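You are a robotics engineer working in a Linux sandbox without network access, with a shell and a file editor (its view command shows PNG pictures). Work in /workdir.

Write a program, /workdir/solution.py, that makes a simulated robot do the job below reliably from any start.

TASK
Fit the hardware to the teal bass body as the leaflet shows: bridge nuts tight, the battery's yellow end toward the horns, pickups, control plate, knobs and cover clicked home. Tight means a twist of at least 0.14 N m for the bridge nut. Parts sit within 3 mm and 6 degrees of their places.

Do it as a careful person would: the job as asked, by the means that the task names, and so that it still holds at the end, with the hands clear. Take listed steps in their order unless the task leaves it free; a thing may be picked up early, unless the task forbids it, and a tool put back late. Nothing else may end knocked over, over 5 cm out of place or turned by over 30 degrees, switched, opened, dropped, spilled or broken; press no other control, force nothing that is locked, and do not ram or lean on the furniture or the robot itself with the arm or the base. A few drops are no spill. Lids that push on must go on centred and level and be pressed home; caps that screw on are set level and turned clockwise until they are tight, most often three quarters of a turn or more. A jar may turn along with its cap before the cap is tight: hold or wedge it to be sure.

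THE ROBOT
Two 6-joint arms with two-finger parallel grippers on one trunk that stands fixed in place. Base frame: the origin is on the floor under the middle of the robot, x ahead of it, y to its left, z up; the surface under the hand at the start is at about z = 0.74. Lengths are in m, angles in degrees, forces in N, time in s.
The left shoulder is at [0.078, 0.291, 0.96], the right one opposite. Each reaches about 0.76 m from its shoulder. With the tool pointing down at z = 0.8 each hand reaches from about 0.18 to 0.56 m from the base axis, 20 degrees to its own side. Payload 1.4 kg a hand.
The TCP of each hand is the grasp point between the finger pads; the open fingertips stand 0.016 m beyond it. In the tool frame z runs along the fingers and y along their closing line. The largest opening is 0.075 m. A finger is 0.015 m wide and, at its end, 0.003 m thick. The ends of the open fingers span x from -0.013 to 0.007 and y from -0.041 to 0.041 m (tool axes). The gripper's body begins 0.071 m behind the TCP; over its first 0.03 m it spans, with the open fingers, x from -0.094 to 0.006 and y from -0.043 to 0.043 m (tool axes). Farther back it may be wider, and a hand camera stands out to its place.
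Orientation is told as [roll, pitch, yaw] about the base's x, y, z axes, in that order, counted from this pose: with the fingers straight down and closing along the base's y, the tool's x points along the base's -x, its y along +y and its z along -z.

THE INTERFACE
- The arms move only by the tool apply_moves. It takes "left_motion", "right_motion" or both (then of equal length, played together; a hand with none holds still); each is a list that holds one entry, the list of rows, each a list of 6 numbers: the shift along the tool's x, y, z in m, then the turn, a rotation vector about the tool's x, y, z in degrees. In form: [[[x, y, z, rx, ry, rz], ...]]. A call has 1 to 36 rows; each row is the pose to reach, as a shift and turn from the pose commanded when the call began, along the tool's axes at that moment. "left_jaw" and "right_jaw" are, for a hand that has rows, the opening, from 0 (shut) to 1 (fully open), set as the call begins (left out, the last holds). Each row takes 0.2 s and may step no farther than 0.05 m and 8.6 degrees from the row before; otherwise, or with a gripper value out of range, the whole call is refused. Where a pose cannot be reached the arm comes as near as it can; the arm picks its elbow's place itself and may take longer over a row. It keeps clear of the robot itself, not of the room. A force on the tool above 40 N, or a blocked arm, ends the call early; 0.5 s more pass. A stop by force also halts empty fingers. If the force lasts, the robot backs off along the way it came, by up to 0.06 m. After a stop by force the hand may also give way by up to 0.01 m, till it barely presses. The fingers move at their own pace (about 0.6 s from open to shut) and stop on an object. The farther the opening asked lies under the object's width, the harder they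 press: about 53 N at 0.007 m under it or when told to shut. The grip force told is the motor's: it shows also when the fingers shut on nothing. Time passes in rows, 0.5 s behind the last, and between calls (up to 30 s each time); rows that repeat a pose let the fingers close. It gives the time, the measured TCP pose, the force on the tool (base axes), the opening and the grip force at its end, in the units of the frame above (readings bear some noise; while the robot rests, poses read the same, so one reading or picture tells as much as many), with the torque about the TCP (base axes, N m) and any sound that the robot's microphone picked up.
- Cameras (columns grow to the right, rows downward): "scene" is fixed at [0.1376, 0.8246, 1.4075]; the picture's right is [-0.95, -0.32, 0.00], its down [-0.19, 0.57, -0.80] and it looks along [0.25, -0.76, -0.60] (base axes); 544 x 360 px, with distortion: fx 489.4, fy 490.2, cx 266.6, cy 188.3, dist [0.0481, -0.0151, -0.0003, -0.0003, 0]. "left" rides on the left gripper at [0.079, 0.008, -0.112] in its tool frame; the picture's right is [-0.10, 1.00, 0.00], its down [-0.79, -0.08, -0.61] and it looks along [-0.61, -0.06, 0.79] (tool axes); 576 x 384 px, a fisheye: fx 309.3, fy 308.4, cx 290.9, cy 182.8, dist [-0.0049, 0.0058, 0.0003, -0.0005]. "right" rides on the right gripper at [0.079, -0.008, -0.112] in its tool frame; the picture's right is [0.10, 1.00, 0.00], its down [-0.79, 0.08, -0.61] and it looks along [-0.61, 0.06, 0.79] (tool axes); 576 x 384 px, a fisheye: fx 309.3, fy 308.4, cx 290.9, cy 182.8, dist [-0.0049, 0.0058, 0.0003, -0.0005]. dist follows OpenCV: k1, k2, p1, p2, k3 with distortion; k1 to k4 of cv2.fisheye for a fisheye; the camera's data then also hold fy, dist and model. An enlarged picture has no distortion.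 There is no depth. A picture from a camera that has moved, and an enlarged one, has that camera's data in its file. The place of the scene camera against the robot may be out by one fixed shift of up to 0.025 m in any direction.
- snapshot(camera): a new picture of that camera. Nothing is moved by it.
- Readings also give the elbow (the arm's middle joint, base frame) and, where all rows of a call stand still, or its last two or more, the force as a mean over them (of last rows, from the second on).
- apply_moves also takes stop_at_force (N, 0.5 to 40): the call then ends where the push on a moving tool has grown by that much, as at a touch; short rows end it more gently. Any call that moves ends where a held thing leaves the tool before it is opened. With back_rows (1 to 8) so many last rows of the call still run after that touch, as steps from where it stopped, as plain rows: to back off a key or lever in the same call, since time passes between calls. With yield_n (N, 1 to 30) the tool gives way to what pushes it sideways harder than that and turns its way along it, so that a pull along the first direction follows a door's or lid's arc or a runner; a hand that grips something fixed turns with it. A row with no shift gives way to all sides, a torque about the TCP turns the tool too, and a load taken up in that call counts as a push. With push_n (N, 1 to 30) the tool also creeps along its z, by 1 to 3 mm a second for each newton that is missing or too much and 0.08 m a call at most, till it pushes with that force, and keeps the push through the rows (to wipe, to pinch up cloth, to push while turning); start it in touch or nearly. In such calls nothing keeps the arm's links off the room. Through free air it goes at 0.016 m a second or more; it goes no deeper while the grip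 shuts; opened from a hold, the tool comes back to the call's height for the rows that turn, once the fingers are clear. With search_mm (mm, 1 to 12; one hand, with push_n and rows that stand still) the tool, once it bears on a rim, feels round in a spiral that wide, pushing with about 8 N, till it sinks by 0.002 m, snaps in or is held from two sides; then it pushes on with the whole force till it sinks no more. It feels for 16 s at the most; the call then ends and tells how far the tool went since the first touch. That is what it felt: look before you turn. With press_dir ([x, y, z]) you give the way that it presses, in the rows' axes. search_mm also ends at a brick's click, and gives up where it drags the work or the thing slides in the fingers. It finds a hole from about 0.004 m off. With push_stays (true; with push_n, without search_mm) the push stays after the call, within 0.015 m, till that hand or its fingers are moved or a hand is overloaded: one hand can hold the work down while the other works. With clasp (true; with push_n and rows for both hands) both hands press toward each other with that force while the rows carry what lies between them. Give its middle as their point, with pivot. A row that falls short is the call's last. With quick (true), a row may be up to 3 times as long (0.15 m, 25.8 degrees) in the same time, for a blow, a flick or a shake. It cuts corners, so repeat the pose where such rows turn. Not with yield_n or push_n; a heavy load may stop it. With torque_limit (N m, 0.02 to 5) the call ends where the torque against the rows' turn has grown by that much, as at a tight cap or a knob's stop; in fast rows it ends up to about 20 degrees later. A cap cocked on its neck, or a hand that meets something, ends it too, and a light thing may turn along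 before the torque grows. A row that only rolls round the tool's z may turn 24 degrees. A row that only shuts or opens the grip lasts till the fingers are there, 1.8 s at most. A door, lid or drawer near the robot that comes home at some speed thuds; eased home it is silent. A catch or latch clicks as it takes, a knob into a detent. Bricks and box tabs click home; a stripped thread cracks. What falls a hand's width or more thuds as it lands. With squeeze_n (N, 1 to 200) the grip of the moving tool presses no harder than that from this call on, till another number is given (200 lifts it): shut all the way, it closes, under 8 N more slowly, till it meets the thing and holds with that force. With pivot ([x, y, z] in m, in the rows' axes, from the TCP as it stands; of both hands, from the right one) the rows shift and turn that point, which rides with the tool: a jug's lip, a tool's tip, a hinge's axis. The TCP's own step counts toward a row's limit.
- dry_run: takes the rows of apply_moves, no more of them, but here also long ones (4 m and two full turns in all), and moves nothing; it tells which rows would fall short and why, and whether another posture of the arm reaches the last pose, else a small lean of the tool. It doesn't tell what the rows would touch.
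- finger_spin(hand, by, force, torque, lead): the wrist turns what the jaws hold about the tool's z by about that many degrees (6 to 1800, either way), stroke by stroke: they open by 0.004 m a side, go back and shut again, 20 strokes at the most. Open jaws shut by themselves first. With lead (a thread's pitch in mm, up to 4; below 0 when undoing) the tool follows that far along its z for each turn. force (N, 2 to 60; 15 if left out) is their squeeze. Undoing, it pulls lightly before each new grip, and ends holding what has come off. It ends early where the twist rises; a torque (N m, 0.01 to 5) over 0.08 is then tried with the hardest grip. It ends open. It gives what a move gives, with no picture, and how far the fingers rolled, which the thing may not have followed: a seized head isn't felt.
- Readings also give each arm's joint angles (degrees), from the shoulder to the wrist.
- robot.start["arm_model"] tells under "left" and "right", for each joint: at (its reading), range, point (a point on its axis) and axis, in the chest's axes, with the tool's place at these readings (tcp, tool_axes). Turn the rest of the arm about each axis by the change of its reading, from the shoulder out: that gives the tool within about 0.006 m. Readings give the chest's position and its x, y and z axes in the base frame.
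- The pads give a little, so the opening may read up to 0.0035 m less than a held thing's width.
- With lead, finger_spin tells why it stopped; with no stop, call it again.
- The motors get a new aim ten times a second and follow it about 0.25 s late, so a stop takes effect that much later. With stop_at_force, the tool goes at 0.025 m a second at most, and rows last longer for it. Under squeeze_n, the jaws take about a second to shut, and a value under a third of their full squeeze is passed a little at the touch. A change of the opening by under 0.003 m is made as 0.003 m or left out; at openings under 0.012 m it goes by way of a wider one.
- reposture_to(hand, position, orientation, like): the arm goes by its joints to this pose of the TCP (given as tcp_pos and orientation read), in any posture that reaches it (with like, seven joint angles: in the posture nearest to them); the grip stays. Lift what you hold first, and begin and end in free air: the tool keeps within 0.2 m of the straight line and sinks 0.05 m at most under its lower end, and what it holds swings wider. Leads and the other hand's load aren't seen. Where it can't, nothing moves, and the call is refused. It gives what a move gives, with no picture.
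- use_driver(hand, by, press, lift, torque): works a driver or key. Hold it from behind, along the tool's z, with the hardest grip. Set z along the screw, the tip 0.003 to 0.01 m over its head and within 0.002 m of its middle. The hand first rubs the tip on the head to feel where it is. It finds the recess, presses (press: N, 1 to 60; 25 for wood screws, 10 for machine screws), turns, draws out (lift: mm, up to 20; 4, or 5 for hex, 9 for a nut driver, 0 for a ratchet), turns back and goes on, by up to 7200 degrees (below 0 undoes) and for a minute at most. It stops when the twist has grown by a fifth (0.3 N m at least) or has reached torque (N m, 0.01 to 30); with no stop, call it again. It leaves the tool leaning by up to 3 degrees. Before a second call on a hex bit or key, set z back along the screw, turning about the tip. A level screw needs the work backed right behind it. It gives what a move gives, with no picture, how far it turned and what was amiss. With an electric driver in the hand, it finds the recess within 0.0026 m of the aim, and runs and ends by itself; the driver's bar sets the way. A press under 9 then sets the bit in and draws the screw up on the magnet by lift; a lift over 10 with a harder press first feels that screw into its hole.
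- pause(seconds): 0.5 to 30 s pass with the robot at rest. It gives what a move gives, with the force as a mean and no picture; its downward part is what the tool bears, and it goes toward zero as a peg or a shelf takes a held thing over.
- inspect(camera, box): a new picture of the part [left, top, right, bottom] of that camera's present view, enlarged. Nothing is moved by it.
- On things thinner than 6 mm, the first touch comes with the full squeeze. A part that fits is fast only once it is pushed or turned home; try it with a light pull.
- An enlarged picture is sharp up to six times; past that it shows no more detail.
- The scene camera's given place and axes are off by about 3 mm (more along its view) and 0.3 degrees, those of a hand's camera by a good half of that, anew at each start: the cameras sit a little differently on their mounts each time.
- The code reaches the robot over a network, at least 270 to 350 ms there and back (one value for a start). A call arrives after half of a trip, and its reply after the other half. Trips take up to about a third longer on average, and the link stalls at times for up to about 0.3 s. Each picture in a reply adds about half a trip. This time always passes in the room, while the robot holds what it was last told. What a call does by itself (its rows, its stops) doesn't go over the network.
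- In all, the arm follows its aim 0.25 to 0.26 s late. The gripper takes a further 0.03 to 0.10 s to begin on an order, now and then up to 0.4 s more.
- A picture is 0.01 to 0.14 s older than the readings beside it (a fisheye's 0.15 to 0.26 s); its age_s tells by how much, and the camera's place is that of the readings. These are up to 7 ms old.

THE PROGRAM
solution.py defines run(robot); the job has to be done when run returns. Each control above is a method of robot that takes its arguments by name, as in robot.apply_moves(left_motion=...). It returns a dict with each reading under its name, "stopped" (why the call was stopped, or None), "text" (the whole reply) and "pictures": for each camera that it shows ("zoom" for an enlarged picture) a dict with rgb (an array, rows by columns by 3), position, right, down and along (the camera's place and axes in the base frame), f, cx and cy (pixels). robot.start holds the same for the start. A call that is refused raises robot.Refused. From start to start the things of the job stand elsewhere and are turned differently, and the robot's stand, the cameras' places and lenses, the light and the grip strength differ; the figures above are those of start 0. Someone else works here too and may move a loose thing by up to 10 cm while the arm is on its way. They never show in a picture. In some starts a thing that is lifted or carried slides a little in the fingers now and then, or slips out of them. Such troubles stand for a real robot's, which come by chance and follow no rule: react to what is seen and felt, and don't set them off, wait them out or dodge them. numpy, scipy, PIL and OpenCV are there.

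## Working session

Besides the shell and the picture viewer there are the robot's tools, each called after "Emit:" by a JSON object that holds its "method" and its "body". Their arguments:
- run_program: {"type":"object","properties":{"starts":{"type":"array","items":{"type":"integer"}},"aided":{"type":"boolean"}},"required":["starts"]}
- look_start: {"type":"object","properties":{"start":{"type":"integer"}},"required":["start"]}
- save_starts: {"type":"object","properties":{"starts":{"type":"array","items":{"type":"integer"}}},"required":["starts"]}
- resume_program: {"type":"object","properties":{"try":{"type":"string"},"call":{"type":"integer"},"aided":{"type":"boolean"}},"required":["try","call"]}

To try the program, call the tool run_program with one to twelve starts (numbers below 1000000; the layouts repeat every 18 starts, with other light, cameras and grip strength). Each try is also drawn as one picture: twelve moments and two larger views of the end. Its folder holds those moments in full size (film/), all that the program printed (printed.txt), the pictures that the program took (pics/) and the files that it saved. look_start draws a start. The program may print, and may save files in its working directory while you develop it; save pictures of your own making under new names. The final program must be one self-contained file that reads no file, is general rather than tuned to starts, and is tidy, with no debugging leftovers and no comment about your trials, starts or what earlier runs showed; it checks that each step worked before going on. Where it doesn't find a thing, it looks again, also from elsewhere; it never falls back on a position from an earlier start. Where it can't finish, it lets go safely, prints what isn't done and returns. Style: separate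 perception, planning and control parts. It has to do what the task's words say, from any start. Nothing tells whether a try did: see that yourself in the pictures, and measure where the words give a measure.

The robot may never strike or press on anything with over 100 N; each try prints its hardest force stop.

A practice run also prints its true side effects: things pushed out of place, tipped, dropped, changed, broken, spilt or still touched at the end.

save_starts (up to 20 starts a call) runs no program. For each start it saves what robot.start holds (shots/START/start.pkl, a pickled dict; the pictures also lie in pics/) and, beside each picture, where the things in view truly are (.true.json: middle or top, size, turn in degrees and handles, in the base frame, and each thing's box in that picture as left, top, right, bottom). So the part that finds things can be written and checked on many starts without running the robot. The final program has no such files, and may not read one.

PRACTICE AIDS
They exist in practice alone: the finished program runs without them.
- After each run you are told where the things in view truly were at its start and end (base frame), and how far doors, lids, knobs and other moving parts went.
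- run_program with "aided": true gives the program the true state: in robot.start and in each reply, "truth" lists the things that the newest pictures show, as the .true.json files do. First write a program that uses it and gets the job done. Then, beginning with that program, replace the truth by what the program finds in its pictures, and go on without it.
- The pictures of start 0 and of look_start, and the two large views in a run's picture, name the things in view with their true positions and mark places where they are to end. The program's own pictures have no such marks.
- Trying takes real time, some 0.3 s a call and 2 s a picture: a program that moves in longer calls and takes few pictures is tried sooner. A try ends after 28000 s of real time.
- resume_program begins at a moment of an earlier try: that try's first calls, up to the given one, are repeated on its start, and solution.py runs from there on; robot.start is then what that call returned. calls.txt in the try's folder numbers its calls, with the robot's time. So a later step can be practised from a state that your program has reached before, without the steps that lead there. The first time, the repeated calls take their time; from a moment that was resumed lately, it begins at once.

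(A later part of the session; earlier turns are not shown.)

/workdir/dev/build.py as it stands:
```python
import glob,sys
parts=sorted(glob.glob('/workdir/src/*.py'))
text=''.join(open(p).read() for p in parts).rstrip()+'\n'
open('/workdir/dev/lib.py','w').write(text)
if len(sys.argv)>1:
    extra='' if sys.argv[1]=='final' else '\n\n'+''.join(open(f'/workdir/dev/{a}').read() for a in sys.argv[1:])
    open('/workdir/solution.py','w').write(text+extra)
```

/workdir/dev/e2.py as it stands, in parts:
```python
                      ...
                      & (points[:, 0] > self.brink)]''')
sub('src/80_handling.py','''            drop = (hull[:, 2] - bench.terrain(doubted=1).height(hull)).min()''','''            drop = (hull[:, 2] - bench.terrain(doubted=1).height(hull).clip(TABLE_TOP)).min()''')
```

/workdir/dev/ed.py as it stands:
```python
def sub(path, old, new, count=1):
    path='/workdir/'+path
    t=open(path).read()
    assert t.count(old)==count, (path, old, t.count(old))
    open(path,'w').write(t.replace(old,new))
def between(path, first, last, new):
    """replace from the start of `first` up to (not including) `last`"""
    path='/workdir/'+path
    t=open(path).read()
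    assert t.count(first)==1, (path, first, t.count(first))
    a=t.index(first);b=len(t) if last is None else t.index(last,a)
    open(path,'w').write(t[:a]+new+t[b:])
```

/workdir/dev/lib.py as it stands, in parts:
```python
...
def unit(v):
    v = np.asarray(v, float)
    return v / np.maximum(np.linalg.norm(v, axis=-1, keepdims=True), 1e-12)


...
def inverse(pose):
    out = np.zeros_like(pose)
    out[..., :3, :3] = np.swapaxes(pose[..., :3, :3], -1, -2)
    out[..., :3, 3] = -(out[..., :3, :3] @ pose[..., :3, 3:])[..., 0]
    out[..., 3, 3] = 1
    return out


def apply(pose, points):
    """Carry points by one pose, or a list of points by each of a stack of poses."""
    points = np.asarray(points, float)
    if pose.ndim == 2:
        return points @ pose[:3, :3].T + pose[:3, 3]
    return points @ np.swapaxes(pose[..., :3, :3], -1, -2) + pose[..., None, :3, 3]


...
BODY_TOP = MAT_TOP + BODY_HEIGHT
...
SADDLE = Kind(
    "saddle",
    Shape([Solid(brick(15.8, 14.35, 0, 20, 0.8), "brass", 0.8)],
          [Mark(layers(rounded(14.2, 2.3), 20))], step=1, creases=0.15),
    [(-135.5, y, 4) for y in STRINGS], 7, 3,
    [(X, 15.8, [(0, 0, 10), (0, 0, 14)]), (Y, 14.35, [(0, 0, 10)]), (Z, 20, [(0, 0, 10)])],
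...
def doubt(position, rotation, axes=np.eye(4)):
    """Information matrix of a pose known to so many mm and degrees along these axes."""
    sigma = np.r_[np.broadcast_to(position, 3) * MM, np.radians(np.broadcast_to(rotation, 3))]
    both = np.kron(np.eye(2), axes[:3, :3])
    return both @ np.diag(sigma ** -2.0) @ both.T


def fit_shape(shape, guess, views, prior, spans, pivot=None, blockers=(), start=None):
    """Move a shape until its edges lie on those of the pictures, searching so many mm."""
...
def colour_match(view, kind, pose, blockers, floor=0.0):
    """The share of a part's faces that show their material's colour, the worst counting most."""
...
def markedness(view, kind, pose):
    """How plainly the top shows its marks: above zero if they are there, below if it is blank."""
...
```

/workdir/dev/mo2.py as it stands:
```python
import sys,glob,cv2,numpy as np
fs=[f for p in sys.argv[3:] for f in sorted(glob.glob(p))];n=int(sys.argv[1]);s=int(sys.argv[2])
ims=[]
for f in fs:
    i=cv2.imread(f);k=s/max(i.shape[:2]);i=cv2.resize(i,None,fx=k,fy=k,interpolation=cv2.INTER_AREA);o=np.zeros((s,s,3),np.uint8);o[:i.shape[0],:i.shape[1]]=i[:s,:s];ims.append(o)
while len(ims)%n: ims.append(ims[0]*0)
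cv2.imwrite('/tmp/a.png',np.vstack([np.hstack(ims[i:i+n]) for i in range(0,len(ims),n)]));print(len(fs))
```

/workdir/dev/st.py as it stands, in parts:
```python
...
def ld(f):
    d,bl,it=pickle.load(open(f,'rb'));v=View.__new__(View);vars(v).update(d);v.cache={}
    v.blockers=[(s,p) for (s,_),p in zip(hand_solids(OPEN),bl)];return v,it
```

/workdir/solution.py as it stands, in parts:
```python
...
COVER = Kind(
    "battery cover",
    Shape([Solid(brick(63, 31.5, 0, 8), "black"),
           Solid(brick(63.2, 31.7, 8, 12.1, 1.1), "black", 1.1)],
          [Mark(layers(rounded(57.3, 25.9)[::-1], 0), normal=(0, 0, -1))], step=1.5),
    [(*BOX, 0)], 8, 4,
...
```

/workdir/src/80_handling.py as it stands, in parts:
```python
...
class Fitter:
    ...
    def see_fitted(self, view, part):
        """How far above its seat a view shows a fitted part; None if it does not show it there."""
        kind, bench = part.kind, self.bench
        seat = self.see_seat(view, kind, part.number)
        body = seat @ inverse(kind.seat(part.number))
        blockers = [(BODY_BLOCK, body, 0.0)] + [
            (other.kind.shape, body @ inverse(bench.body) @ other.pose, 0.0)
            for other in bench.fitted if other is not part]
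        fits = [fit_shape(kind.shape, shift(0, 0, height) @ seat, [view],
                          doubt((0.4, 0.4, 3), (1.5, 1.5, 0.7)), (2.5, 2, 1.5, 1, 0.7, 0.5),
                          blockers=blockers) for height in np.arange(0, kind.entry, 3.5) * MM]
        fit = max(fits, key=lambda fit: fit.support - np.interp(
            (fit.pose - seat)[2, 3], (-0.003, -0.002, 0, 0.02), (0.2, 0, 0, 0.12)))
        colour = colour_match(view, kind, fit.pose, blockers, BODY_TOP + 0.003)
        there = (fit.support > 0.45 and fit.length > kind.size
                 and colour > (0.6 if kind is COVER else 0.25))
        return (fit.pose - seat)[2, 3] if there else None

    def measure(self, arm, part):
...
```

```bash
cd /workdir && cat dev/ak0.py; cat src/50_views.py | sed -n 100,249p; python3 dev/mo2.py 3 500 runs/051_start127/pics/87*_zoom.png runs/051_start127/pics/88*_zoom.png; ls runs/051_start127/pics/ | grep -E '^8[6-9].*png'
```

```text
# build offline cases of parts askew in their seats from the final-build run 051
from st import *
import copy as cp
b=state('2750.1')
def raw(run,name):
    d=json.load(open(f'/workdir/runs/{run}/pics/{name}.json'));d['rgb']=cv2.imread(f'/workdir/runs/{run}/pics/{name}.png')[...,::-1].copy();return View(d)
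def case(run,xy,yaw,pairs):
    body=shift(*xy,BODY_TOP)@turn(Z,yaw)@shift(.0016,.0029,0);out=[]
    for z,w in pairs:
        zoom,wide=raw(run,'%d_zoom'%z),raw(run,w);hand=w.split('_')[1];local=b.arms[hand].lens.pose
        for v,l in((zoom,local@inverse(wide.pose)@zoom.pose),(wide,local)):
            v.hand,v.local=hand,l;v.blockers=[(s,inverse(l)@p) for s,p in hand_solids(OPEN)]
        fit=max((fit_body([wide],shift(dx,dy,0)@body,20,4) for dx in(-.015,0,.015) for dy in(-.015,0,.015)),key=lambda f:f.support)
        c=body@inverse(fit.pose);print(run,z,'sup %.2f'%fit.support,mm6(c).round(1))
        zoom.pose=c@zoom.pose;wide.pose=c@wide.pose;out.append((zoom,wide))
    white=mat_colour([w for _,w in out],body);print(white)
    vs=[]
    for z,w in out:
        z.balance(white);vs.append(({k:x for k,x in vars(z).items() if k not in('cache','blockers')},[p for _,p in z.blockers]))
    return body,vs
C={'bat131':case('051_start131',(.465,-.02),-92,[(1585,'1586_left'),(1589,'1590_left'),(1592,'1593_left')]),
   'bat129':case('051_start129',(.443,-.024),-90,[(1206,'1207_left'),(1210,'1211_left'),(1213,'1214_left')]),
   'sad127':case('051_start127',(.4925,-.124),-90,[(1354,'1355_right'),(1357,'1358_right'),(1360,'1361_right')])}
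pickle.dump(C,open('/workdir/dev/askew.pkl','wb'))
    values = cv2.remap(image, flat, None, cv2.INTER_LINEAR, borderMode=cv2.BORDER_REPLICATE)
    return values.reshape((-1,) + image.shape[2:])[:count].reshape(
        np.shape(pixels)[:-1] + image.shape[2:])


@dataclass
class Match:
    """Edges of a picture found across the edges of a shape: three for each sample."""
    pixels: np.ndarray
    normal: np.ndarray
    slope: np.ndarray
    offset: np.ndarray
    strength: np.ndarray
    weight: np.ndarray
    grain: float


def match_edges(view, shape, pose, span, pivot, blockers=()):
    """Search the picture within span (m) of each edge; slope is in pixels per m and radian."""
    edges = shape.edges(apply(inverse(pose), view.eye))
    points = apply(pose, edges.points)
    keep = view.shows(points, 3, blockers)
    if keep.sum() < 4:
        return None
    edges, points = edges[keep], points[keep]
    pixels = view.project(points)
    lens = np.stack([view.project(points + 1e-4 * axis) - pixels for axis in (X, Y, Z)], -1) / 1e-4
    scale = np.median(np.linalg.norm(lens, axis=(1, 2))) / np.sqrt(2)
    along = np.einsum("nij,nj->ni", lens, edges.along @ pose[:3, :3].T)
    length = np.linalg.norm(along, axis=1)
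    along = unit(along)
    normal = along[:, ::-1] * [1, -1]
    outward = np.einsum("nij,nj->ni", lens, edges.outward @ pose[:3, :3].T)
    normal *= np.where((normal * outward).sum(1, keepdims=True) < 0, -1, 1)
    push = np.einsum("ni,nij->nj", normal, lens)
    slope = np.c_[push, np.cross(points - pivot, push)]

    reach = max(3.0, span * scale)
    octave = int(np.clip(np.log2(reach / 7), 0, 3))
    stride = 2 ** octave
    count = int(np.ceil(reach / stride))
    steps = np.arange(-count - 2, count + 3) * stride
    sideways = np.array([-1, 0, 1]) * np.clip(shape.step * scale / 3, 1, 4)
    profile = sample(view.smooth(octave), pixels[:, None, None] + steps[:, None, None]
                     * normal[:, None, None] + sideways[:, None] * along[:, None, None]).mean(2)
    change = (profile[:, 2:] - profile[:, :-2]) / 2
    size = np.linalg.norm(change, axis=2) / np.sqrt(3)
    before, here, after = size[:, :-2], size[:, 1:-1], size[:, 2:]
    floor = 1.0 + 0.022 * profile[:, 2:-2].mean(2)
    strength = here ** 2 / (here ** 2 + floor ** 2) * (0.8 + 0.2 * here / (here + 8 * floor))
    strength *= (here >= before) & (here > after)
    strength *= np.where(np.einsum("nsc,nc->ns", change[:, 1:-1], edges.contrast) < 0, 0.15, 1)
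    fine = 0.5 * (before - after) / np.minimum(before - 2 * here + after, -1e-6)
    offset = steps[2:-2] + stride * np.clip(fine, -0.5, 0.5)
    best = np.argsort(-strength * np.exp(-0.5 * (offset / reach) ** 2), 1)[:, :3]
    weight = edges.weight * np.minimum(length / scale, 1)
    return Match(pixels, normal, slope, np.take_along_axis(offset, best, 1),
                 np.take_along_axis(strength, best, 1), weight,
                 max(0.6 * stride, 0.12 * MM * scale))


@dataclass
class Fit:
    """A fitted pose, the share of its edges that the pictures bear out, and how sure it is."""
    pose: np.ndarray
    support: float = 0.0
    length: float = 0.0
    information: np.ndarray = field(default_factory=lambda: np.zeros((6, 6)))


def doubt(position, rotation, axes=np.eye(4)):
    """Information matrix of a pose known to so many mm and degrees along these axes."""
    sigma = np.r_[np.broadcast_to(position, 3) * MM, np.radians(np.broadcast_to(rotation, 3))]
    both = np.kron(np.eye(2), axes[:3, :3])
    return both @ np.diag(sigma ** -2.0) @ both.T


def fit_shape(shape, guess, views, prior, spans, pivot=None, blockers=(), start=None):
    """Move a shape until its edges lie on those of the pictures, searching so many mm."""
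    pivot = guess[:3, 3] if pivot is None else pivot

    def placed(move):
        return shift(pivot + move[:3]) @ turn(np.degrees(move[3:])) @ shift(-pivot) @ guess

    move = np.zeros(6)
    if start is not None:
        change = start @ inverse(guess)
        move = np.r_[apply(change, pivot) - pivot, np.radians(twist(change)[3:])]
    result = Fit(placed(move))
    for span in spans:
        matches = [match_edges(view, shape, placed(move), span * MM, pivot + move[:3], blockers)
                   for view in views]
        matches = [match for match in matches if match]
        if not matches:
            return Fit(placed(move))
        slope, offset, strength, weight = (np.concatenate([getattr(m, k) for m in matches])
                                           for k in ("slope", "offset", "strength", "weight"))
        grain = np.concatenate([np.full(len(m.weight), m.grain) for m in matches])
        wide = span * MM * np.linalg.norm(slope[:, :3], axis=1)
        step = np.zeros(6)
        for share in (0.6, 0.4, 0.25, 0.15, 0.1):
            sigma = np.maximum(share * wide, 1.3 * grain)[:, None]
            miss = offset - (slope @ step)[:, None]
            odds = strength * np.exp(-0.5 * (miss / sigma) ** 2)
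            belief = odds / (odds.sum(1, keepdims=True) + 0.25)
            trust = weight / (1.5 * np.maximum(grain, 0.5 * sigma[:, 0])) ** 2
            information = (slope * (trust * belief.sum(1))[:, None]).T @ slope
            pull = slope.T @ (trust * (belief * miss).sum(1)) - prior @ (move + step)
            step += np.linalg.solve(information + prior, pull)
        move += step
        miss = (offset - (slope @ step)[:, None]) / (2 * grain[:, None])
        borne = (strength * np.exp(-0.5 * miss ** 2)).max(1)
        result = Fit(placed(move), borne @ weight / weight.sum(), weight.sum() * shape.step,
                     information)
    return result


def fit_part(kind, guess, view, prior, spans, pivot, blockers=()):
    """Fit a part to one view, which tells its distance only as well as it shows its size."""
    ray = apply(guess, kind.middle) - view.eye
    unsure = np.r_[ray, 0, 0, 0] * MM / kind.size
    wider = np.linalg.inv(np.linalg.inv(prior) + np.outer(unsure, unsure))
    fit = fit_shape(kind.shape, guess, [view], wider, spans, pivot, blockers)
    change = fit.pose @ inverse(guess)
    move = np.r_[apply(change, pivot) - pivot, np.radians(twist(change)[3:])]
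    return replace(fit, pose=shift(-unsure[:3] * (unsure @ wider @ move)) @ fit.pose)


def fit_held(kind, pose, tool, down, view, play, blockers):
    """Fit a part between the fingers. It may have slid or swung, but that has to show clearly."""
    slide, pivot = np.r_[down, 0, 0, 0] * 2.5 * MM, apply(tool, 0.008 * Z)
    prior = np.linalg.inv(np.linalg.inv(doubt((play, 0.4, play), (0.5, 3, 0.5), tool))
                          + np.outer(slide, slide))

    def oddness(other):
        return np.dot(gap(other @ shift(kind.middle), pose @ shift(kind.middle)), (8, 0.015))

    asides = np.arange(0.0025, kind.size / 4, 0.005)
    moves = [*np.outer((0, 0.004, 0.008, 0.012), down), *np.outer([asides, -asides], tool[:3, 0]),
             *np.outer((-0.0015, 0.0015), tool[:3, 1])]
    best = fit_part(kind, pose, view, prior, (2, 1.5, 1, 0.7, 0.5), pivot, blockers)
    for swung, move in product((0, -12, 12), moves):
        guess = shift(pivot + move) @ turn(tool[:3, 1], swung) @ shift(-pivot) @ pose
        if best.support - oddness(best.pose) < 0.8 - oddness(guess):
            fit = fit_part(kind, guess, view, prior / 3, (3, 2, 1.5, 1, 0.7, 0.5), pivot, blockers)
            if fit.support - oddness(fit.pose) > best.support - oddness(best.pose) + 0.02:
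                best = fit
    return best


5
863_zoom.png
870_zoom.png
878_zoom.png
880_zoom.png
881_left.png
883_zoom.png
884_left.png
887_zoom.png
893_zoom.png
895_zoom.png
```

View /tmp/a.png

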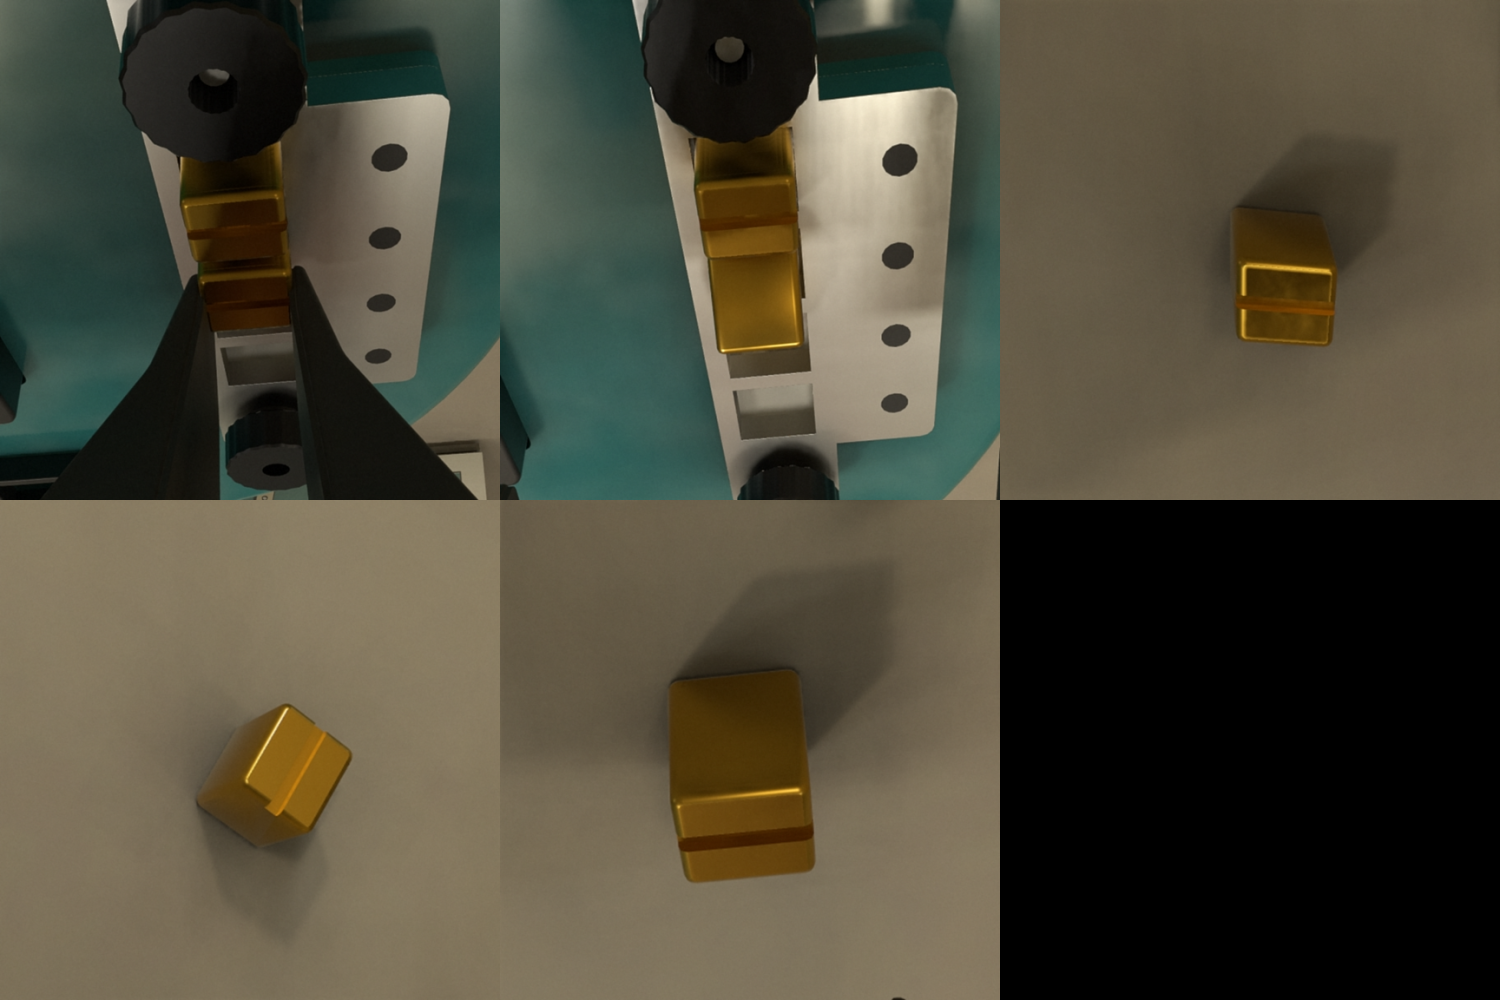

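```bash
cd /workdir/dev && python3 build.py >/dev/null; cat > sm1.py <<'E'
from st import *
import re
res=[]
for run in sorted(glob.glob('/workdir/runs/04[5-7]_*')+glob.glob('/workdir/runs/050_*')):
    for f in sorted(glob.glob(run+'/v_*_meas.pkl')):
        v,it=ld(f);p=it[0]
        if not(.794<p[2,3]<.7995 and abs(np.linalg.norm((p[:3,3]-v.eye)))<1): continue
        fit=fit_shape(SADDLE.shape,p,[v],doubt((.4,.4,3),(1.5,1.5,.7)),(2.5,2,1.5,1,.7,.5))
        col=colour_match(v,SADDLE,fit.pose,[],BODY_TOP+.003)
        if col<.25: continue
        e=unit(apply(inverse(p),v.eye))
        res.append((markedness(v,SADDLE,fit.pose),fit.support,f[14:],e.round(2)))
res.sort(key=lambda r:r[0]);print(len(res))
for r in res[:14]: print('%.2f %.2f'%r[:2],*r[2:])
print(np.percentile([r[0] for r in res],[10,25,50,75]))
E
OMP_NUM_THREADS=1 python3 sm1.py
```

```text
156
-0.41 0.51 046_start76/v_096_meas.pkl [ 0.38 -0.11  0.92]
-0.40 0.58 047_start94/v_099_meas.pkl [ 0.07 -0.43  0.9 ]
0.48 0.55 047_start78/v_219_meas.pkl [-0.37 -0.28  0.88]
0.48 0.47 046_start60/v_142_meas.pkl [-0.17  0.41  0.9 ]
0.49 0.65 046_start73/v_158_meas.pkl [ 0.06 -0.41  0.91]
0.59 0.46 047_start78/v_111_meas.pkl [-0.15  0.41  0.9 ]
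0.62 0.59 046_start57/v_083_meas.pkl [-0.04 -0.5   0.86]
0.65 0.66 047_start81/v_107_meas.pkl [-0.03 -0.43  0.9 ]
0.67 0.40 046_start63/v_106_meas.pkl [-0.26 -0.34  0.9 ]
0.67 0.55 046_start76/v_181_meas.pkl [ 0.24 -0.37  0.9 ]
0.69 0.51 046_start57/v_151_meas.pkl [-0.23 -0.36  0.9 ]
0.69 0.51 046_start73/v_157_meas.pkl [-0.21 -0.38  0.9 ]
0.71 0.56 047_start122/v_099_meas.pkl [ 0.04 -0.42  0.91]
0.72 0.55 047_start122/v_098_meas.pkl [ 0.17 -0.4   0.9 ]
[0.73 0.95 1.2  1.2 ]
```

```bash
cd /workdir && python3 dev/mo2.py 3 450 runs/046_start76/o_096_meas.png runs/047_start94/o_099_meas.png runs/047_start78/o_219_meas.png; grep -n "measure" runs/046_start76/log.txt | sed -n 8,16p
```

```text
3
95:  measure [572|805] 1.8 col 0.93 [([0.462, 0.21, 0.81], 0)]
98:  measure [591|821] -0.5 col 0.89 [([0.462, 0.21, 0.81], 0)]
109:  measure [633|864] 0.1 col 0.86 [([0.379, 0.215, 0.806], 0)]
121:  measure [690|913] 0.2 col 0.88 [([0.398, 0.214, 0.806], 0)]
132:  measure [736|948] 0.3 col 0.81 [([0.417, 0.213, 0.806], 0)]
143:  measure [776|983] 0.7 col 0.94 [([0.436, 0.212, 0.806], 0)]
146:  measure [779|986] 4.0 col 0.93 [([0.379, 0.215, 0.806], 0)]
148:  measure [791|993] -0.8 col 0.90 [([0.379, 0.215, 0.806], 0)]
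150:  measure [793|995] -0.6 col 0.92 [([0.398, 0.214, 0.806], 0)]
```

View /tmp/a.png

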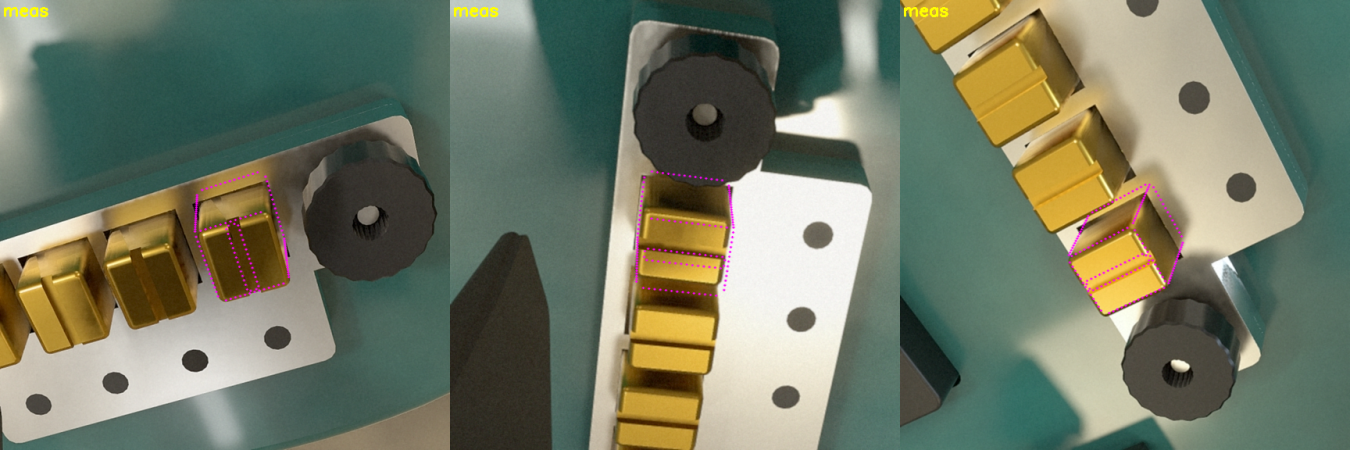

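```bash
cd /workdir/dev && cat > /tmp/e.py <<'E'
from ed import *
sub('src/80_handling.py','''                 and colour > (0.6 if kind is COVER else 0.25))
''','''                 and colour > (0.6 if kind is COVER else 0.25)
                 and (kind is not SADDLE or markedness(view, kind, fit.pose) > 0.1))
''')
E
PYTHONPATH=. python3 /tmp/e.py && cd .. && python3 dev/names.py && python3 dev/build.py d_base.py d_log.py d_run.py && python3 -m py_compile solution.py
```

```text
undefined {}
unused []
unused attrs []
long []
```

Emit:
{"method": "run_program", "body": {"starts": [132,133,134,135,136,137], "aided": true}}

```text
start 132: the program ran to its end; ended at 2547 s after 1158 calls; force stops 0; side effects: none; picture: runs/052_start132/film.png
truly, at the start (base frame, m): bass body middle [0.337, 0.056, 0.782], turned 88.0 degrees; bass bridge middle [0.361, 0.342, 0.757], turned -53.0 degrees; string saddle middle [0.497, 0.371, 0.762], turned -57.0 degrees; string saddle middle [0.553, 0.35, 0.762], turned -29.0 degrees; string saddle middle [0.466, 0.429, 0.747], turned -179.0 degrees; string saddle middle [0.531, 0.266, 0.762], turned -118.0 degrees; bass battery middle [0.51, -0.231, 0.765], turned -88.0 degrees; wide pickup middle [0.259, -0.234, 0.768], turned 105.0 degrees; slim pickup middle [0.266, -0.314, 0.762], turned 138.0 degrees; bridge nut middle [0.458, 0.373, 0.759], turned -68.0 degrees; bridge nut middle [0.19, 0.382, 0.751], turned 42.0 degrees; control plate middle [0.394, -0.284, 0.77], turned -88.0 degrees; dome knob middle [0.459, -0.248, 0.761], turned -179.0 degrees; dome knob middle [0.353, -0.29, 0.761], turned -99.0 degrees; dome knob middle [0.606, -0.293, 0.761], turned -100.0 degrees; battery cover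 middle [0.525, -0.302, 0.758], turned -137.0 degrees
truly, at the end (base frame, m): bass body middle [0.338, 0.056, 0.782], turned 88.0 degrees; bass bridge middle [0.33, -0.089, 0.797], turned 88.0 degrees; string saddle middle [0.339, -0.078, 0.806], turned -93.0 degrees; string saddle middle [0.301, -0.077, 0.806], turned -92.0 degrees; string saddle middle [0.358, -0.079, 0.806], turned 88.0 degrees; string saddle middle [0.321, -0.078, 0.806], turned -92.0 degrees; bass battery middle [0.236, -0.015, 0.785], turned 88.0 degrees; wide pickup middle [0.333, 0.002, 0.788], turned 87.0 degrees; slim pickup middle [0.336, 0.082, 0.788], turned -92.0 degrees; bridge nut middle [0.276, -0.076, 0.81], turned -137.0 degrees; bridge nut middle [0.384, -0.08, 0.81], turned -61.0 degrees; control plate middle [0.432, -0.032, 0.791], turned -92.0 degrees; dome knob middle [0.432, -0.032, 0.807], turned 31.0 degrees; dome knob middle [0.43, -0.072, 0.807], turned 127.0 degrees; battery cover middle [0.237, -0.015, 0.798], turned -92.0 degrees; plectrum tin middle [0.228, -0.43, 0.748], turned -84.0 degrees
All hardware is fitted.
hops 27 [1158|2024] cpu 351 mem 560

start 133: the program ran to its end; ended at 2737 s after 1232 calls; force stops 0; side effects: none; picture: runs/052_start133/film.png
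truly, at the start (base frame, m): bass body middle [0.343, -0.024, 0.782], turned -90.0 degrees; bass bridge middle [0.389, 0.278, 0.757], turned -6.0 degrees; string saddle middle [0.168, 0.158, 0.747], turned 90.0 degrees; string saddle middle [0.535, 0.273, 0.762], turned -147.0 degrees; string saddle middle [0.224, 0.387, 0.748], turned 48.0 degrees; string saddle middle [0.443, 0.245, 0.762], turned -90.0 degrees; bass battery middle [0.495, -0.303, 0.765], turned 43.0 degrees; wide pickup middle [0.263, -0.29, 0.768], turned -90.0 degrees; slim pickup middle [0.291, -0.366, 0.762], turned -24.0 degrees; bridge nut middle [0.444, 0.375, 0.751], turned -172.0 degrees; bridge nut middle [0.492, 0.301, 0.759], turned 168.0 degrees; control plate middle [0.36, -0.33, 0.77], turned -90.0 degrees; dome knob middle [0.548, -0.281, 0.761], turned 51.0 degrees; dome knob middle [0.561, -0.372, 0.761], turned 74.0 degrees; dome knob middle [0.402, -0.4, 0.761], turned -123.0 degrees; battery cover middle [0.502, -0.417, 0.758], turned 123.0 degrees
truly, at the end (base frame, m): bass body middle [0.343, -0.023, 0.782], turned -90.0 degrees; bass bridge middle [0.347, 0.122, 0.797], turned -90.0 degrees; string saddle middle [0.375, 0.111, 0.806], turned -90.0 degrees; string saddle middle [0.318, 0.111, 0.806], turned -90.0 degrees; string saddle middle [0.356, 0.111, 0.806], turned -90.0 degrees; string saddle middle [0.337, 0.111, 0.806], turned -90.0 degrees; wide pickup middle [0.346, 0.03, 0.788], turned -89.0 degrees; slim pickup middle [0.346, -0.05, 0.788], turned 89.0 degrees; bridge nut middle [0.4, 0.11, 0.81], turned 0.0 degrees; bridge nut middle [0.292, 0.11, 0.81], turned -179.0 degrees; control plate middle [0.246, 0.06, 0.791], turned 90.0 degrees; dome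 knob middle [0.246, 0.1, 0.807], turned 124.0 degrees; dome knob middle [0.246, 0.06, 0.807], turned 165.0 degrees; dome knob middle [0.246, 0.02, 0.807], turned -63.0 degrees; battery cover middle [0.441, 0.05, 0.798], turned -90.0 degrees; plectrum tin middle [0.228, -0.48, 0.748], turned -84.0 degrees
  TROUBLE [784|1405] the saddle is not in the fingers as it should be
All hardware is fitted.
hops 31 [1232|2115] cpu 366 mem 576

start 134: the program ran to its end; ended at 2917 s after 1350 calls; force stops 0; side effects: none; picture: runs/052_start134/film.png
truly, at the start (base frame, m): bass body middle [0.393, -0.124, 0.782], turned -90.0 degrees; bass bridge middle [0.328, 0.148, 0.757], turned -90.0 degrees; string saddle middle [0.591, 0.209, 0.762], turned -92.0 degrees; string saddle middle [0.22, -0.057, 0.747], turned 118.0 degrees; string saddle middle [0.448, 0.264, 0.762], turned 167.0 degrees; string saddle middle [0.599, 0.155, 0.762], turned -38.0 degrees; bass battery middle [0.584, -0.395, 0.765], turned 50.0 degrees; wide pickup middle [0.242, -0.385, 0.768], turned -174.0 degrees; slim pickup middle [0.274, -0.502, 0.762], turned -135.0 degrees; bridge nut middle [0.261, 0.259, 0.759], turned -58.0 degrees; bridge nut middle [0.427, 0.143, 0.759], turned 173.0 degrees; control plate middle [0.435, -0.43, 0.766], turned 84.0 degrees; dome knob middle [0.482, -0.357, 0.761], turned 92.0 degrees; dome knob middle [0.552, -0.453, 0.761], turned -50.0 degrees; dome knob middle [0.368, -0.491, 0.761], turned 47.0 degrees; battery cover middle [0.539, -0.518, 0.757], turned 122.0 degrees
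truly, at the end (base frame, m): bass body middle [0.393, -0.124, 0.782], turned -90.0 degrees; bass bridge middle [0.396, 0.022, 0.797], turned -90.0 degrees; string saddle middle [0.406, 0.011, 0.806], turned -90.0 degrees; string saddle middle [0.425, 0.011, 0.806], turned -90.0 degrees; string saddle middle [0.368, 0.011, 0.806], turned 90.0 degrees; string saddle middle [0.386, 0.011, 0.806], turned -90.0 degrees; wide pickup middle [0.396, -0.07, 0.788], turned -90.0 degrees; slim pickup middle [0.396, -0.15, 0.788], turned 90.0 degrees; bridge nut middle [0.342, 0.01, 0.81], turned -100.0 degrees; bridge nut middle [0.45, 0.01, 0.81], turned -51.0 degrees; control plate middle [0.296, -0.04, 0.791], turned -90.0 degrees; dome knob middle [0.296, 0.0, 0.807], turned -43.0 degrees; dome knob middle [0.296, -0.04, 0.807], turned -169.0 degrees; dome knob middle [0.296, -0.08, 0.807], turned 123.0 degrees; battery cover middle [0.491, -0.05, 0.798], turned -90.0 degrees; plectrum tin middle [0.278, -0.58, 0.748], turned -84.0 degrees
  TROUBLE [246|684] the part does not go down into its seat
  TROUBLE [950|1635] the right arm was stopped: stopped in row 5 (right hand): the held thing left the tool; the commanded pose is now the measured on
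All hardware is fitted.
hops 33 [1350|2332] cpu 477 mem 715

start 135: the program ran to its end; ended at 2458 s after 1146 calls; force stops 0; side effects: none; picture: runs/052_start135/film.png
truly, at the start (base frame, m): bass body middle [0.393, -0.024, 0.782], turned -90.0 degrees; bass bridge middle [0.305, 0.275, 0.757], turned 87.0 degrees; string saddle middle [0.216, 0.075, 0.747], turned -87.0 degrees; string saddle middle [0.473, 0.301, 0.762], turned 168.0 degrees; string saddle middle [0.289, 0.338, 0.762], turned -146.0 degrees; string saddle middle [0.493, 0.245, 0.762], turned -90.0 degrees; bass battery middle [0.597, -0.287, 0.765], turned -134.0 degrees; wide pickup middle [0.313, -0.29, 0.768], turned -90.0 degrees; slim pickup middle [0.223, -0.22, 0.756], turned -178.0 degrees; bridge nut middle [0.289, 0.218, 0.759], turned -24.0 degrees; bridge nut middle [0.535, 0.277, 0.759], turned -177.0 degrees; control plate middle [0.41, -0.33, 0.77], turned -90.0 degrees; dome knob middle [0.525, -0.281, 0.761], turned 33.0 degrees; dome knob middle [0.242, -0.338, 0.761], turned -159.0 degrees; dome knob middle [0.282, -0.383, 0.761], turned 67.0 degrees; battery cover middle [0.607, -0.363, 0.758], turned -21.0 degrees
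truly, at the end (base frame, m): bass body middle [0.393, -0.024, 0.782], turned -90.0 degrees; bass bridge middle [0.396, 0.121, 0.797], turned -90.0 degrees; string saddle middle [0.425, 0.111, 0.806], turned 90.0 degrees; string saddle middle [0.386, 0.111, 0.806], turned 90.0 degrees; string saddle middle [0.368, 0.111, 0.806], turned -90.0 degrees; string saddle middle [0.406, 0.11, 0.806], turned -90.0 degrees; bass battery middle [0.492, 0.049, 0.785], turned -90.0 degrees; wide pickup middle [0.396, 0.03, 0.788], turned -90.0 degrees; slim pickup middle [0.396, -0.05, 0.788], turned -90.0 degrees; bridge nut middle [0.45, 0.11, 0.81], turned -1.0 degrees; bridge nut middle [0.342, 0.11, 0.81], turned -57.0 degrees; control plate middle [0.296, 0.06, 0.791], turned -91.0 degrees; dome knob middle [0.297, 0.1, 0.807], turned 94.0 degrees; dome knob middle [0.296, 0.06, 0.807], turned 52.0 degrees; dome knob middle [0.296, 0.02, 0.807], turned 54.0 degrees; battery cover middle [0.491, 0.05, 0.798], turned 90.0 degrees
  TROUBLE [1113|1834] a pose is out of reach
All hardware is fitted.
hops 28 [1146|1879] cpu 305 mem 550

start 136: the program ran to its end; ended at 2380 s after 1172 calls; force stops 0; side effects: none; picture: runs/052_start136/film.png
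truly, at the start (base frame, m): bass body middle [0.393, -0.024, 0.782], turned -90.0 degrees; bass bridge middle [0.328, 0.248, 0.757], turned -90.0 degrees; string saddle middle [0.432, 0.385, 0.747], turned 9.0 degrees; string saddle middle [0.582, 0.339, 0.762], turned -170.0 degrees; string saddle middle [0.463, 0.305, 0.762], turned -120.0 degrees; string saddle middle [0.589, 0.235, 0.762], turned 23.0 degrees; bass battery middle [0.513, -0.271, 0.765], turned 101.0 degrees; wide pickup middle [0.313, -0.29, 0.768], turned -90.0 degrees; slim pickup middle [0.506, -0.399, 0.762], turned -114.0 degrees; bridge nut middle [0.436, 0.207, 0.759], turned -11.0 degrees; bridge nut middle [0.306, 0.314, 0.759], turned -40.0 degrees; control plate middle [0.41, -0.33, 0.77], turned -90.0 degrees; dome knob middle [0.452, -0.254, 0.761], turned 51.0 degrees; dome knob middle [0.21, -0.265, 0.749], turned 3.0 degrees; dome knob middle [0.267, -0.425, 0.749], turned 8.0 degrees; battery cover middle [0.579, -0.336, 0.758], turned 6.0 degrees
truly, at the end (base frame, m): bass body middle [0.393, -0.024, 0.782], turned -90.0 degrees; bass bridge middle [0.395, 0.122, 0.797], turned -90.0 degrees; string saddle middle [0.424, 0.111, 0.806], turned -90.0 degrees; string saddle middle [0.385, 0.111, 0.806], turned -90.0 degrees; string saddle middle [0.405, 0.111, 0.806], turned -90.0 degrees; string saddle middle [0.366, 0.111, 0.806], turned -90.0 degrees; wide pickup middle [0.396, 0.03, 0.788], turned -90.0 degrees; slim pickup middle [0.396, -0.05, 0.788], turned 90.0 degrees; bridge nut middle [0.45, 0.11, 0.81], turned 119.0 degrees; bridge nut middle [0.342, 0.11, 0.81], turned -51.0 degrees; control plate middle [0.296, 0.06, 0.791], turned -90.0 degrees; dome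 knob middle [0.296, 0.1, 0.807], turned 90.0 degrees; battery cover middle [0.491, 0.05, 0.798], turned 90.0 degrees; plectrum tin middle [0.278, -0.48, 0.748], turned -84.0 degrees; tuner box middle [0.383, -0.478, 0.749], turned -3.0 degrees; mailer left inner wall middle [0.363, -0.576, 0.741], turned to 0.0 degrees (shut 90.0, open 0.0)
truly, parts that move: mailer left inner wall turns from 90 (shut) to 0 (open) degrees: 0 at the start, 0 to 0 on the way, 0 at the end
  TROUBLE [648|1079] the saddle does not lie as it did
All hardware is fitted.
hops 26 [1172|1774] cpu 252 mem 536

start 137: the program ran to its end; ended at 2975 s after 1386 calls; force stops 0; side effects: none; picture: runs/052_start137/film.png
truly, at the start (base frame, m): bass body middle [0.493, -0.074, 0.782], turned -90.0 degrees; bass bridge middle [0.428, 0.198, 0.757], turned -90.0 degrees; string saddle middle [0.422, 0.258, 0.762], turned -136.0 degrees; string saddle middle [0.325, 0.014, 0.753], turned 44.0 degrees; string saddle middle [0.523, 0.244, 0.762], turned 19.0 degrees; string saddle middle [0.572, 0.152, 0.762], turned 130.0 degrees; bass battery middle [0.698, -0.331, 0.765], turned -96.0 degrees; wide pickup middle [0.413, -0.34, 0.768], turned -90.0 degrees; slim pickup middle [0.381, -0.44, 0.762], turned -60.0 degrees; bridge nut middle [0.572, 0.295, 0.759], turned -25.0 degrees; bridge nut middle [0.491, 0.302, 0.759], turned 98.0 degrees; control plate middle [0.597, -0.406, 0.766], turned 100.0 degrees; dome knob middle [0.553, -0.3, 0.761], turned -143.0 degrees; dome knob middle [0.679, -0.389, 0.761], turned 170.0 degrees; dome knob middle [0.445, -0.413, 0.761], turned -146.0 degrees; battery cover middle [0.697, -0.44, 0.758], turned -22.0 degrees
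truly, at the end (base frame, m): bass body middle [0.493, -0.073, 0.782], turned -90.0 degrees; bass bridge middle [0.495, 0.072, 0.797], turned -90.0 degrees; string saddle middle [0.485, 0.061, 0.806], turned -90.0 degrees; string saddle middle [0.524, 0.061, 0.806], turned 91.0 degrees; string saddle middle [0.467, 0.06, 0.806], turned 90.0 degrees; string saddle middle [0.505, 0.061, 0.806], turned 91.0 degrees; wide pickup middle [0.496, -0.02, 0.788], turned -90.0 degrees; slim pickup middle [0.496, -0.1, 0.788], turned 90.0 degrees; bridge nut middle [0.55, 0.06, 0.81], turned -78.0 degrees; bridge nut middle [0.442, 0.06, 0.81], turned 30.0 degrees; control plate middle [0.396, 0.01, 0.791], turned 90.0 degrees; dome knob middle [0.396, 0.01, 0.807], turned -97.0 degrees; dome knob middle [0.396, -0.03, 0.807], turned 157.0 degrees; dome knob middle [0.396, 0.05, 0.807], turned -102.0 degrees; battery cover middle [0.591, 0.0, 0.798], turned 91.0 degrees; plectrum tin middle [0.378, -0.53, 0.748], turned -84.0 degrees
  TROUBLE [1268|2282] the battery cover does not come down on the rim of its seat
All hardware is fitted.
hops 56 [1386|2486] cpu 430 mem 490
```

```bash
cd /workdir; grep -n -B22 -A26 "TROUBLE" runs/052_start134/log.txt | cut -c1-170 | head -62
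```

```text
42-  measure [172|572] 0.0 col 0.98 [([0.396, -0.07, 0.788], 0)]
43-CHECKPOINT wide pickup call 173 t 496.9
44-== slim pickup 0
45-  study [182|591] slim pickup (275 -502 762) T89 s1.00 n 3 sup 0.72 col 1.00 sure 2.8
46-  plan [182|596] right  c17.5 r1.0 w32 o43 7>7 rest (333 -331 762)
47-  sight (-0.5 0.0 0.5) 0.5 deg sup 0.83
48-  held (0.1 0.1 -0.8 0.1 0.5 -0.4) 0.56 w31.2
49-  held (-0.1 -1.3 -0.3 -0.2 -0.3 -0.2) 0.82 w31.2
50-  plan [198|619] right  c11.4 r0.9 w32 o43 30>-60 rest (401 -3 837)
51-  sight (-0.0 -0.4 0.3) 0.7 deg sup 0.85
52-  held (1.7 -0.0 -0.4 0.1 -0.7 -0.1) 0.74 w31.2
53-  held (1.5 -0.9 0.8 -0.1 -4.3 0.1) 0.65 w31.2
54-  plan [214|643] left  c4.9 r2.1 w20 o31 -60>30 
55-  sight (-1.7 -0.1 0.5) 0.8 deg sup 0.54
56-  held (-1.6 -0.5 -2.3 -0.0 4.4 0.1) 0.29 w18.8
57-   aim off (7.8 -1.2 6.6 0.3 -5.9 0.0) z 835.1 held (1.9 0.3 5.4 -0.0 6.0 -0.4) 0.58 seat (-0.3 -0.1 0.9) 0.78 0.70
58-   aim off (-0.6 -1.0 1.7 0.0 -2.6 -0.5) z 834.4 held (-1.1 -0.4 1.7 -0.3 2.8 0.1) 0.62 seat (1.6 1.4 1.5) 0.83 0.82
59-   aim off (2.8 -0.7 -4.2 -0.2 -3.6 0.0) z 828.7 held (-1.0 -0.2 2.2 -0.0 3.6 0.0) 0.56 seat (-0.5 1.3 -0.5) 0.83 0.83
60-   bear 10 (-2.2 1.7 1.7) 0.4 deg F (-2 0 11)
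61-   bear 18 (-3.8 2.9 -0.2) 1.2 deg F (-1 2 20)
62-   ! [245|683] stopped in row 10 (left hand): the arm was blocked; the commanded pose []
63-   bear 26 (2.1 0.7 4.6) 1.2 deg F (-1 -0 -0)
64:  TROUBLE [246|684] the part does not go down into its seat
65-  held (-2.7 -0.2 0.8 -0.4 10.4 -0.2) 0.46 w18.8
66-Trying again: the part does not go down into its seat.
67-== slim pickup 0
68-  study [272|719] slim pickup (407 15 837) T89 s1.00 n 2 sup 0.54 col 0.75 sure 1.5
69-  plan [272|723] left  c6.8 r1.5 w20 o31 -52>38 rest (337 -119 792)
70-  sight (-0.2 -0.5 0.5) 0.4 deg sup 0.43
71-  held (0.5 -1.7 0.2 -0.4 0.3 0.0) 0.45 w19.2
72-  held (-1.8 0.4 0.9 0.4 0.8 0.3) 0.67 w19.2
73-  plan [291|746] right  c1.3 r1.1 w20 o31 0>0 
74-  sight (0.8 -0.8 0.2) 0.4 deg sup 0.86
75-  held (0.9 -0.5 0.1 -0.2 0.2 -0.3) 0.71 w19.2
76-   aim off (-3.2 -3.0 11.0 -0.5 0.5 -0.2) z 841.2 held (0.1 0.3 0.5 -0.1 0.1 0.1) 0.68 seat (0.3 -0.2 0.5) 0.82 0.80
77-   aim off (-0.5 -0.8 5.2 -0.1 0.1 0.1) z 835.3 held (0.0 -0.2 -0.5 0.1 0.0 -0.1) 0.66 seat (0.7 -0.2 1.0) 0.83 0.82
78-   aim off (-0.1 -0.6 -11.5 -0.4 0.1 -0.1) z 817.5 held (0.0 0.1 -0.8 0.1 -0.1 -0.1) 0.77 seat (0.7 -0.1 0.6) 0.82 0.79
79-  measure [321|775] 1.6 col 0.90 [([0.396, -0.15, 0.789], 0)]
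80-   bear 10 (2.4 -0.4 0.4) 0.4 deg F (2 -0 12)
81-   ! [329|781]  ['heard: snap']
82-   bear 18 (1.3 -0.2 -1.2) 0.3 deg F (-0 -0 18)
83-  measure [333|784] 0.0 col 0.54 [([0.396, -0.15, 0.788], 0)]
84-CHECKPOINT slim pickup call 334 t 821.0
85-== bridge 0
86-  study [342|794] bridge (329 148 758) T0 s1.00 n 2 sup 0.68 col 0.99 sure 9.0
87-  plan [342|795] left  c1.5 r1.2 w48 o59 0>0 
88-  sight (0.3 0.7 0.1) 0.2 deg sup 0.76
89-  held (-1.0 -0.1 -1.0 -0.1 -0.1 -0.3) 0.73 w47.8
90-   aim off (-0.3 -0.1 11.3 -0.2 -0.3 -0.6) z 842.0 held (-0.2 0.3 -0.8 0.2 0.0 -0.0) 0.76 seat (-0.9 0.4 1.1) 0.79 0.81
--
184-   aim off (-2.0 0.3 26.7 0.8 1.1 -0.2) z 857.0 held (-0.3 0.5 -0.2 0.0 1.7 0.0) 0.75 seat (0.4 -0.4 1.2) 0.63 0.85
185-   aim off (-1.2 0.5 3.4 0.0 0.7 -0.2) z 833.6 held (-0.1 0.3 0.1 -0.1 0.5 0.1) 0.73 seat (0.6 -0.7 1.1) 0.65 0.89
186-   aim off (-1.2 3.7 -0.8 -0.3 -0.4 -0.6) z 829.3 held (0.1 -0.6 0.8 -0.1 -0.3 0.0) 0.70 seat (1.3 1.5 0.2) 0.63 0.89
187-   gauge bias (0.5 0.1 -0.9) z 829.3
188-   aim off (1.4 1.8 -0.1 0.1 -0.5 -0.0) z 829.1 held (-0.0 0.4 -0.2 -0.1 -0.3 0.0) 0.72 seat (0.1 -0.0 0.3) 0.64 0.89
189-   aim off (-0.2 0.7 -7.3 0.5 -1.8 -0.1) z 822.4 held (0.3 0.1 0.3 -0.0 -2.0 0.1) 0.73 seat (0.2 -0.5 0.5) 0.62 0.90
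190-   bear 4 (0.0 -0.1 -0.4) 0.1 deg F (-2 2 4)
191-  measure [923|1594] -0.9 col 0.77 [([0.425, 0.011, 0.806], 0)]
192-CHECKPOINT saddle call 924 t 2048.1
193-== saddle 0
194-  measure [926|1597] -3.4 col 0.80 [([0.368, 0.011, 0.806], 0)]
195-== saddle 1
```

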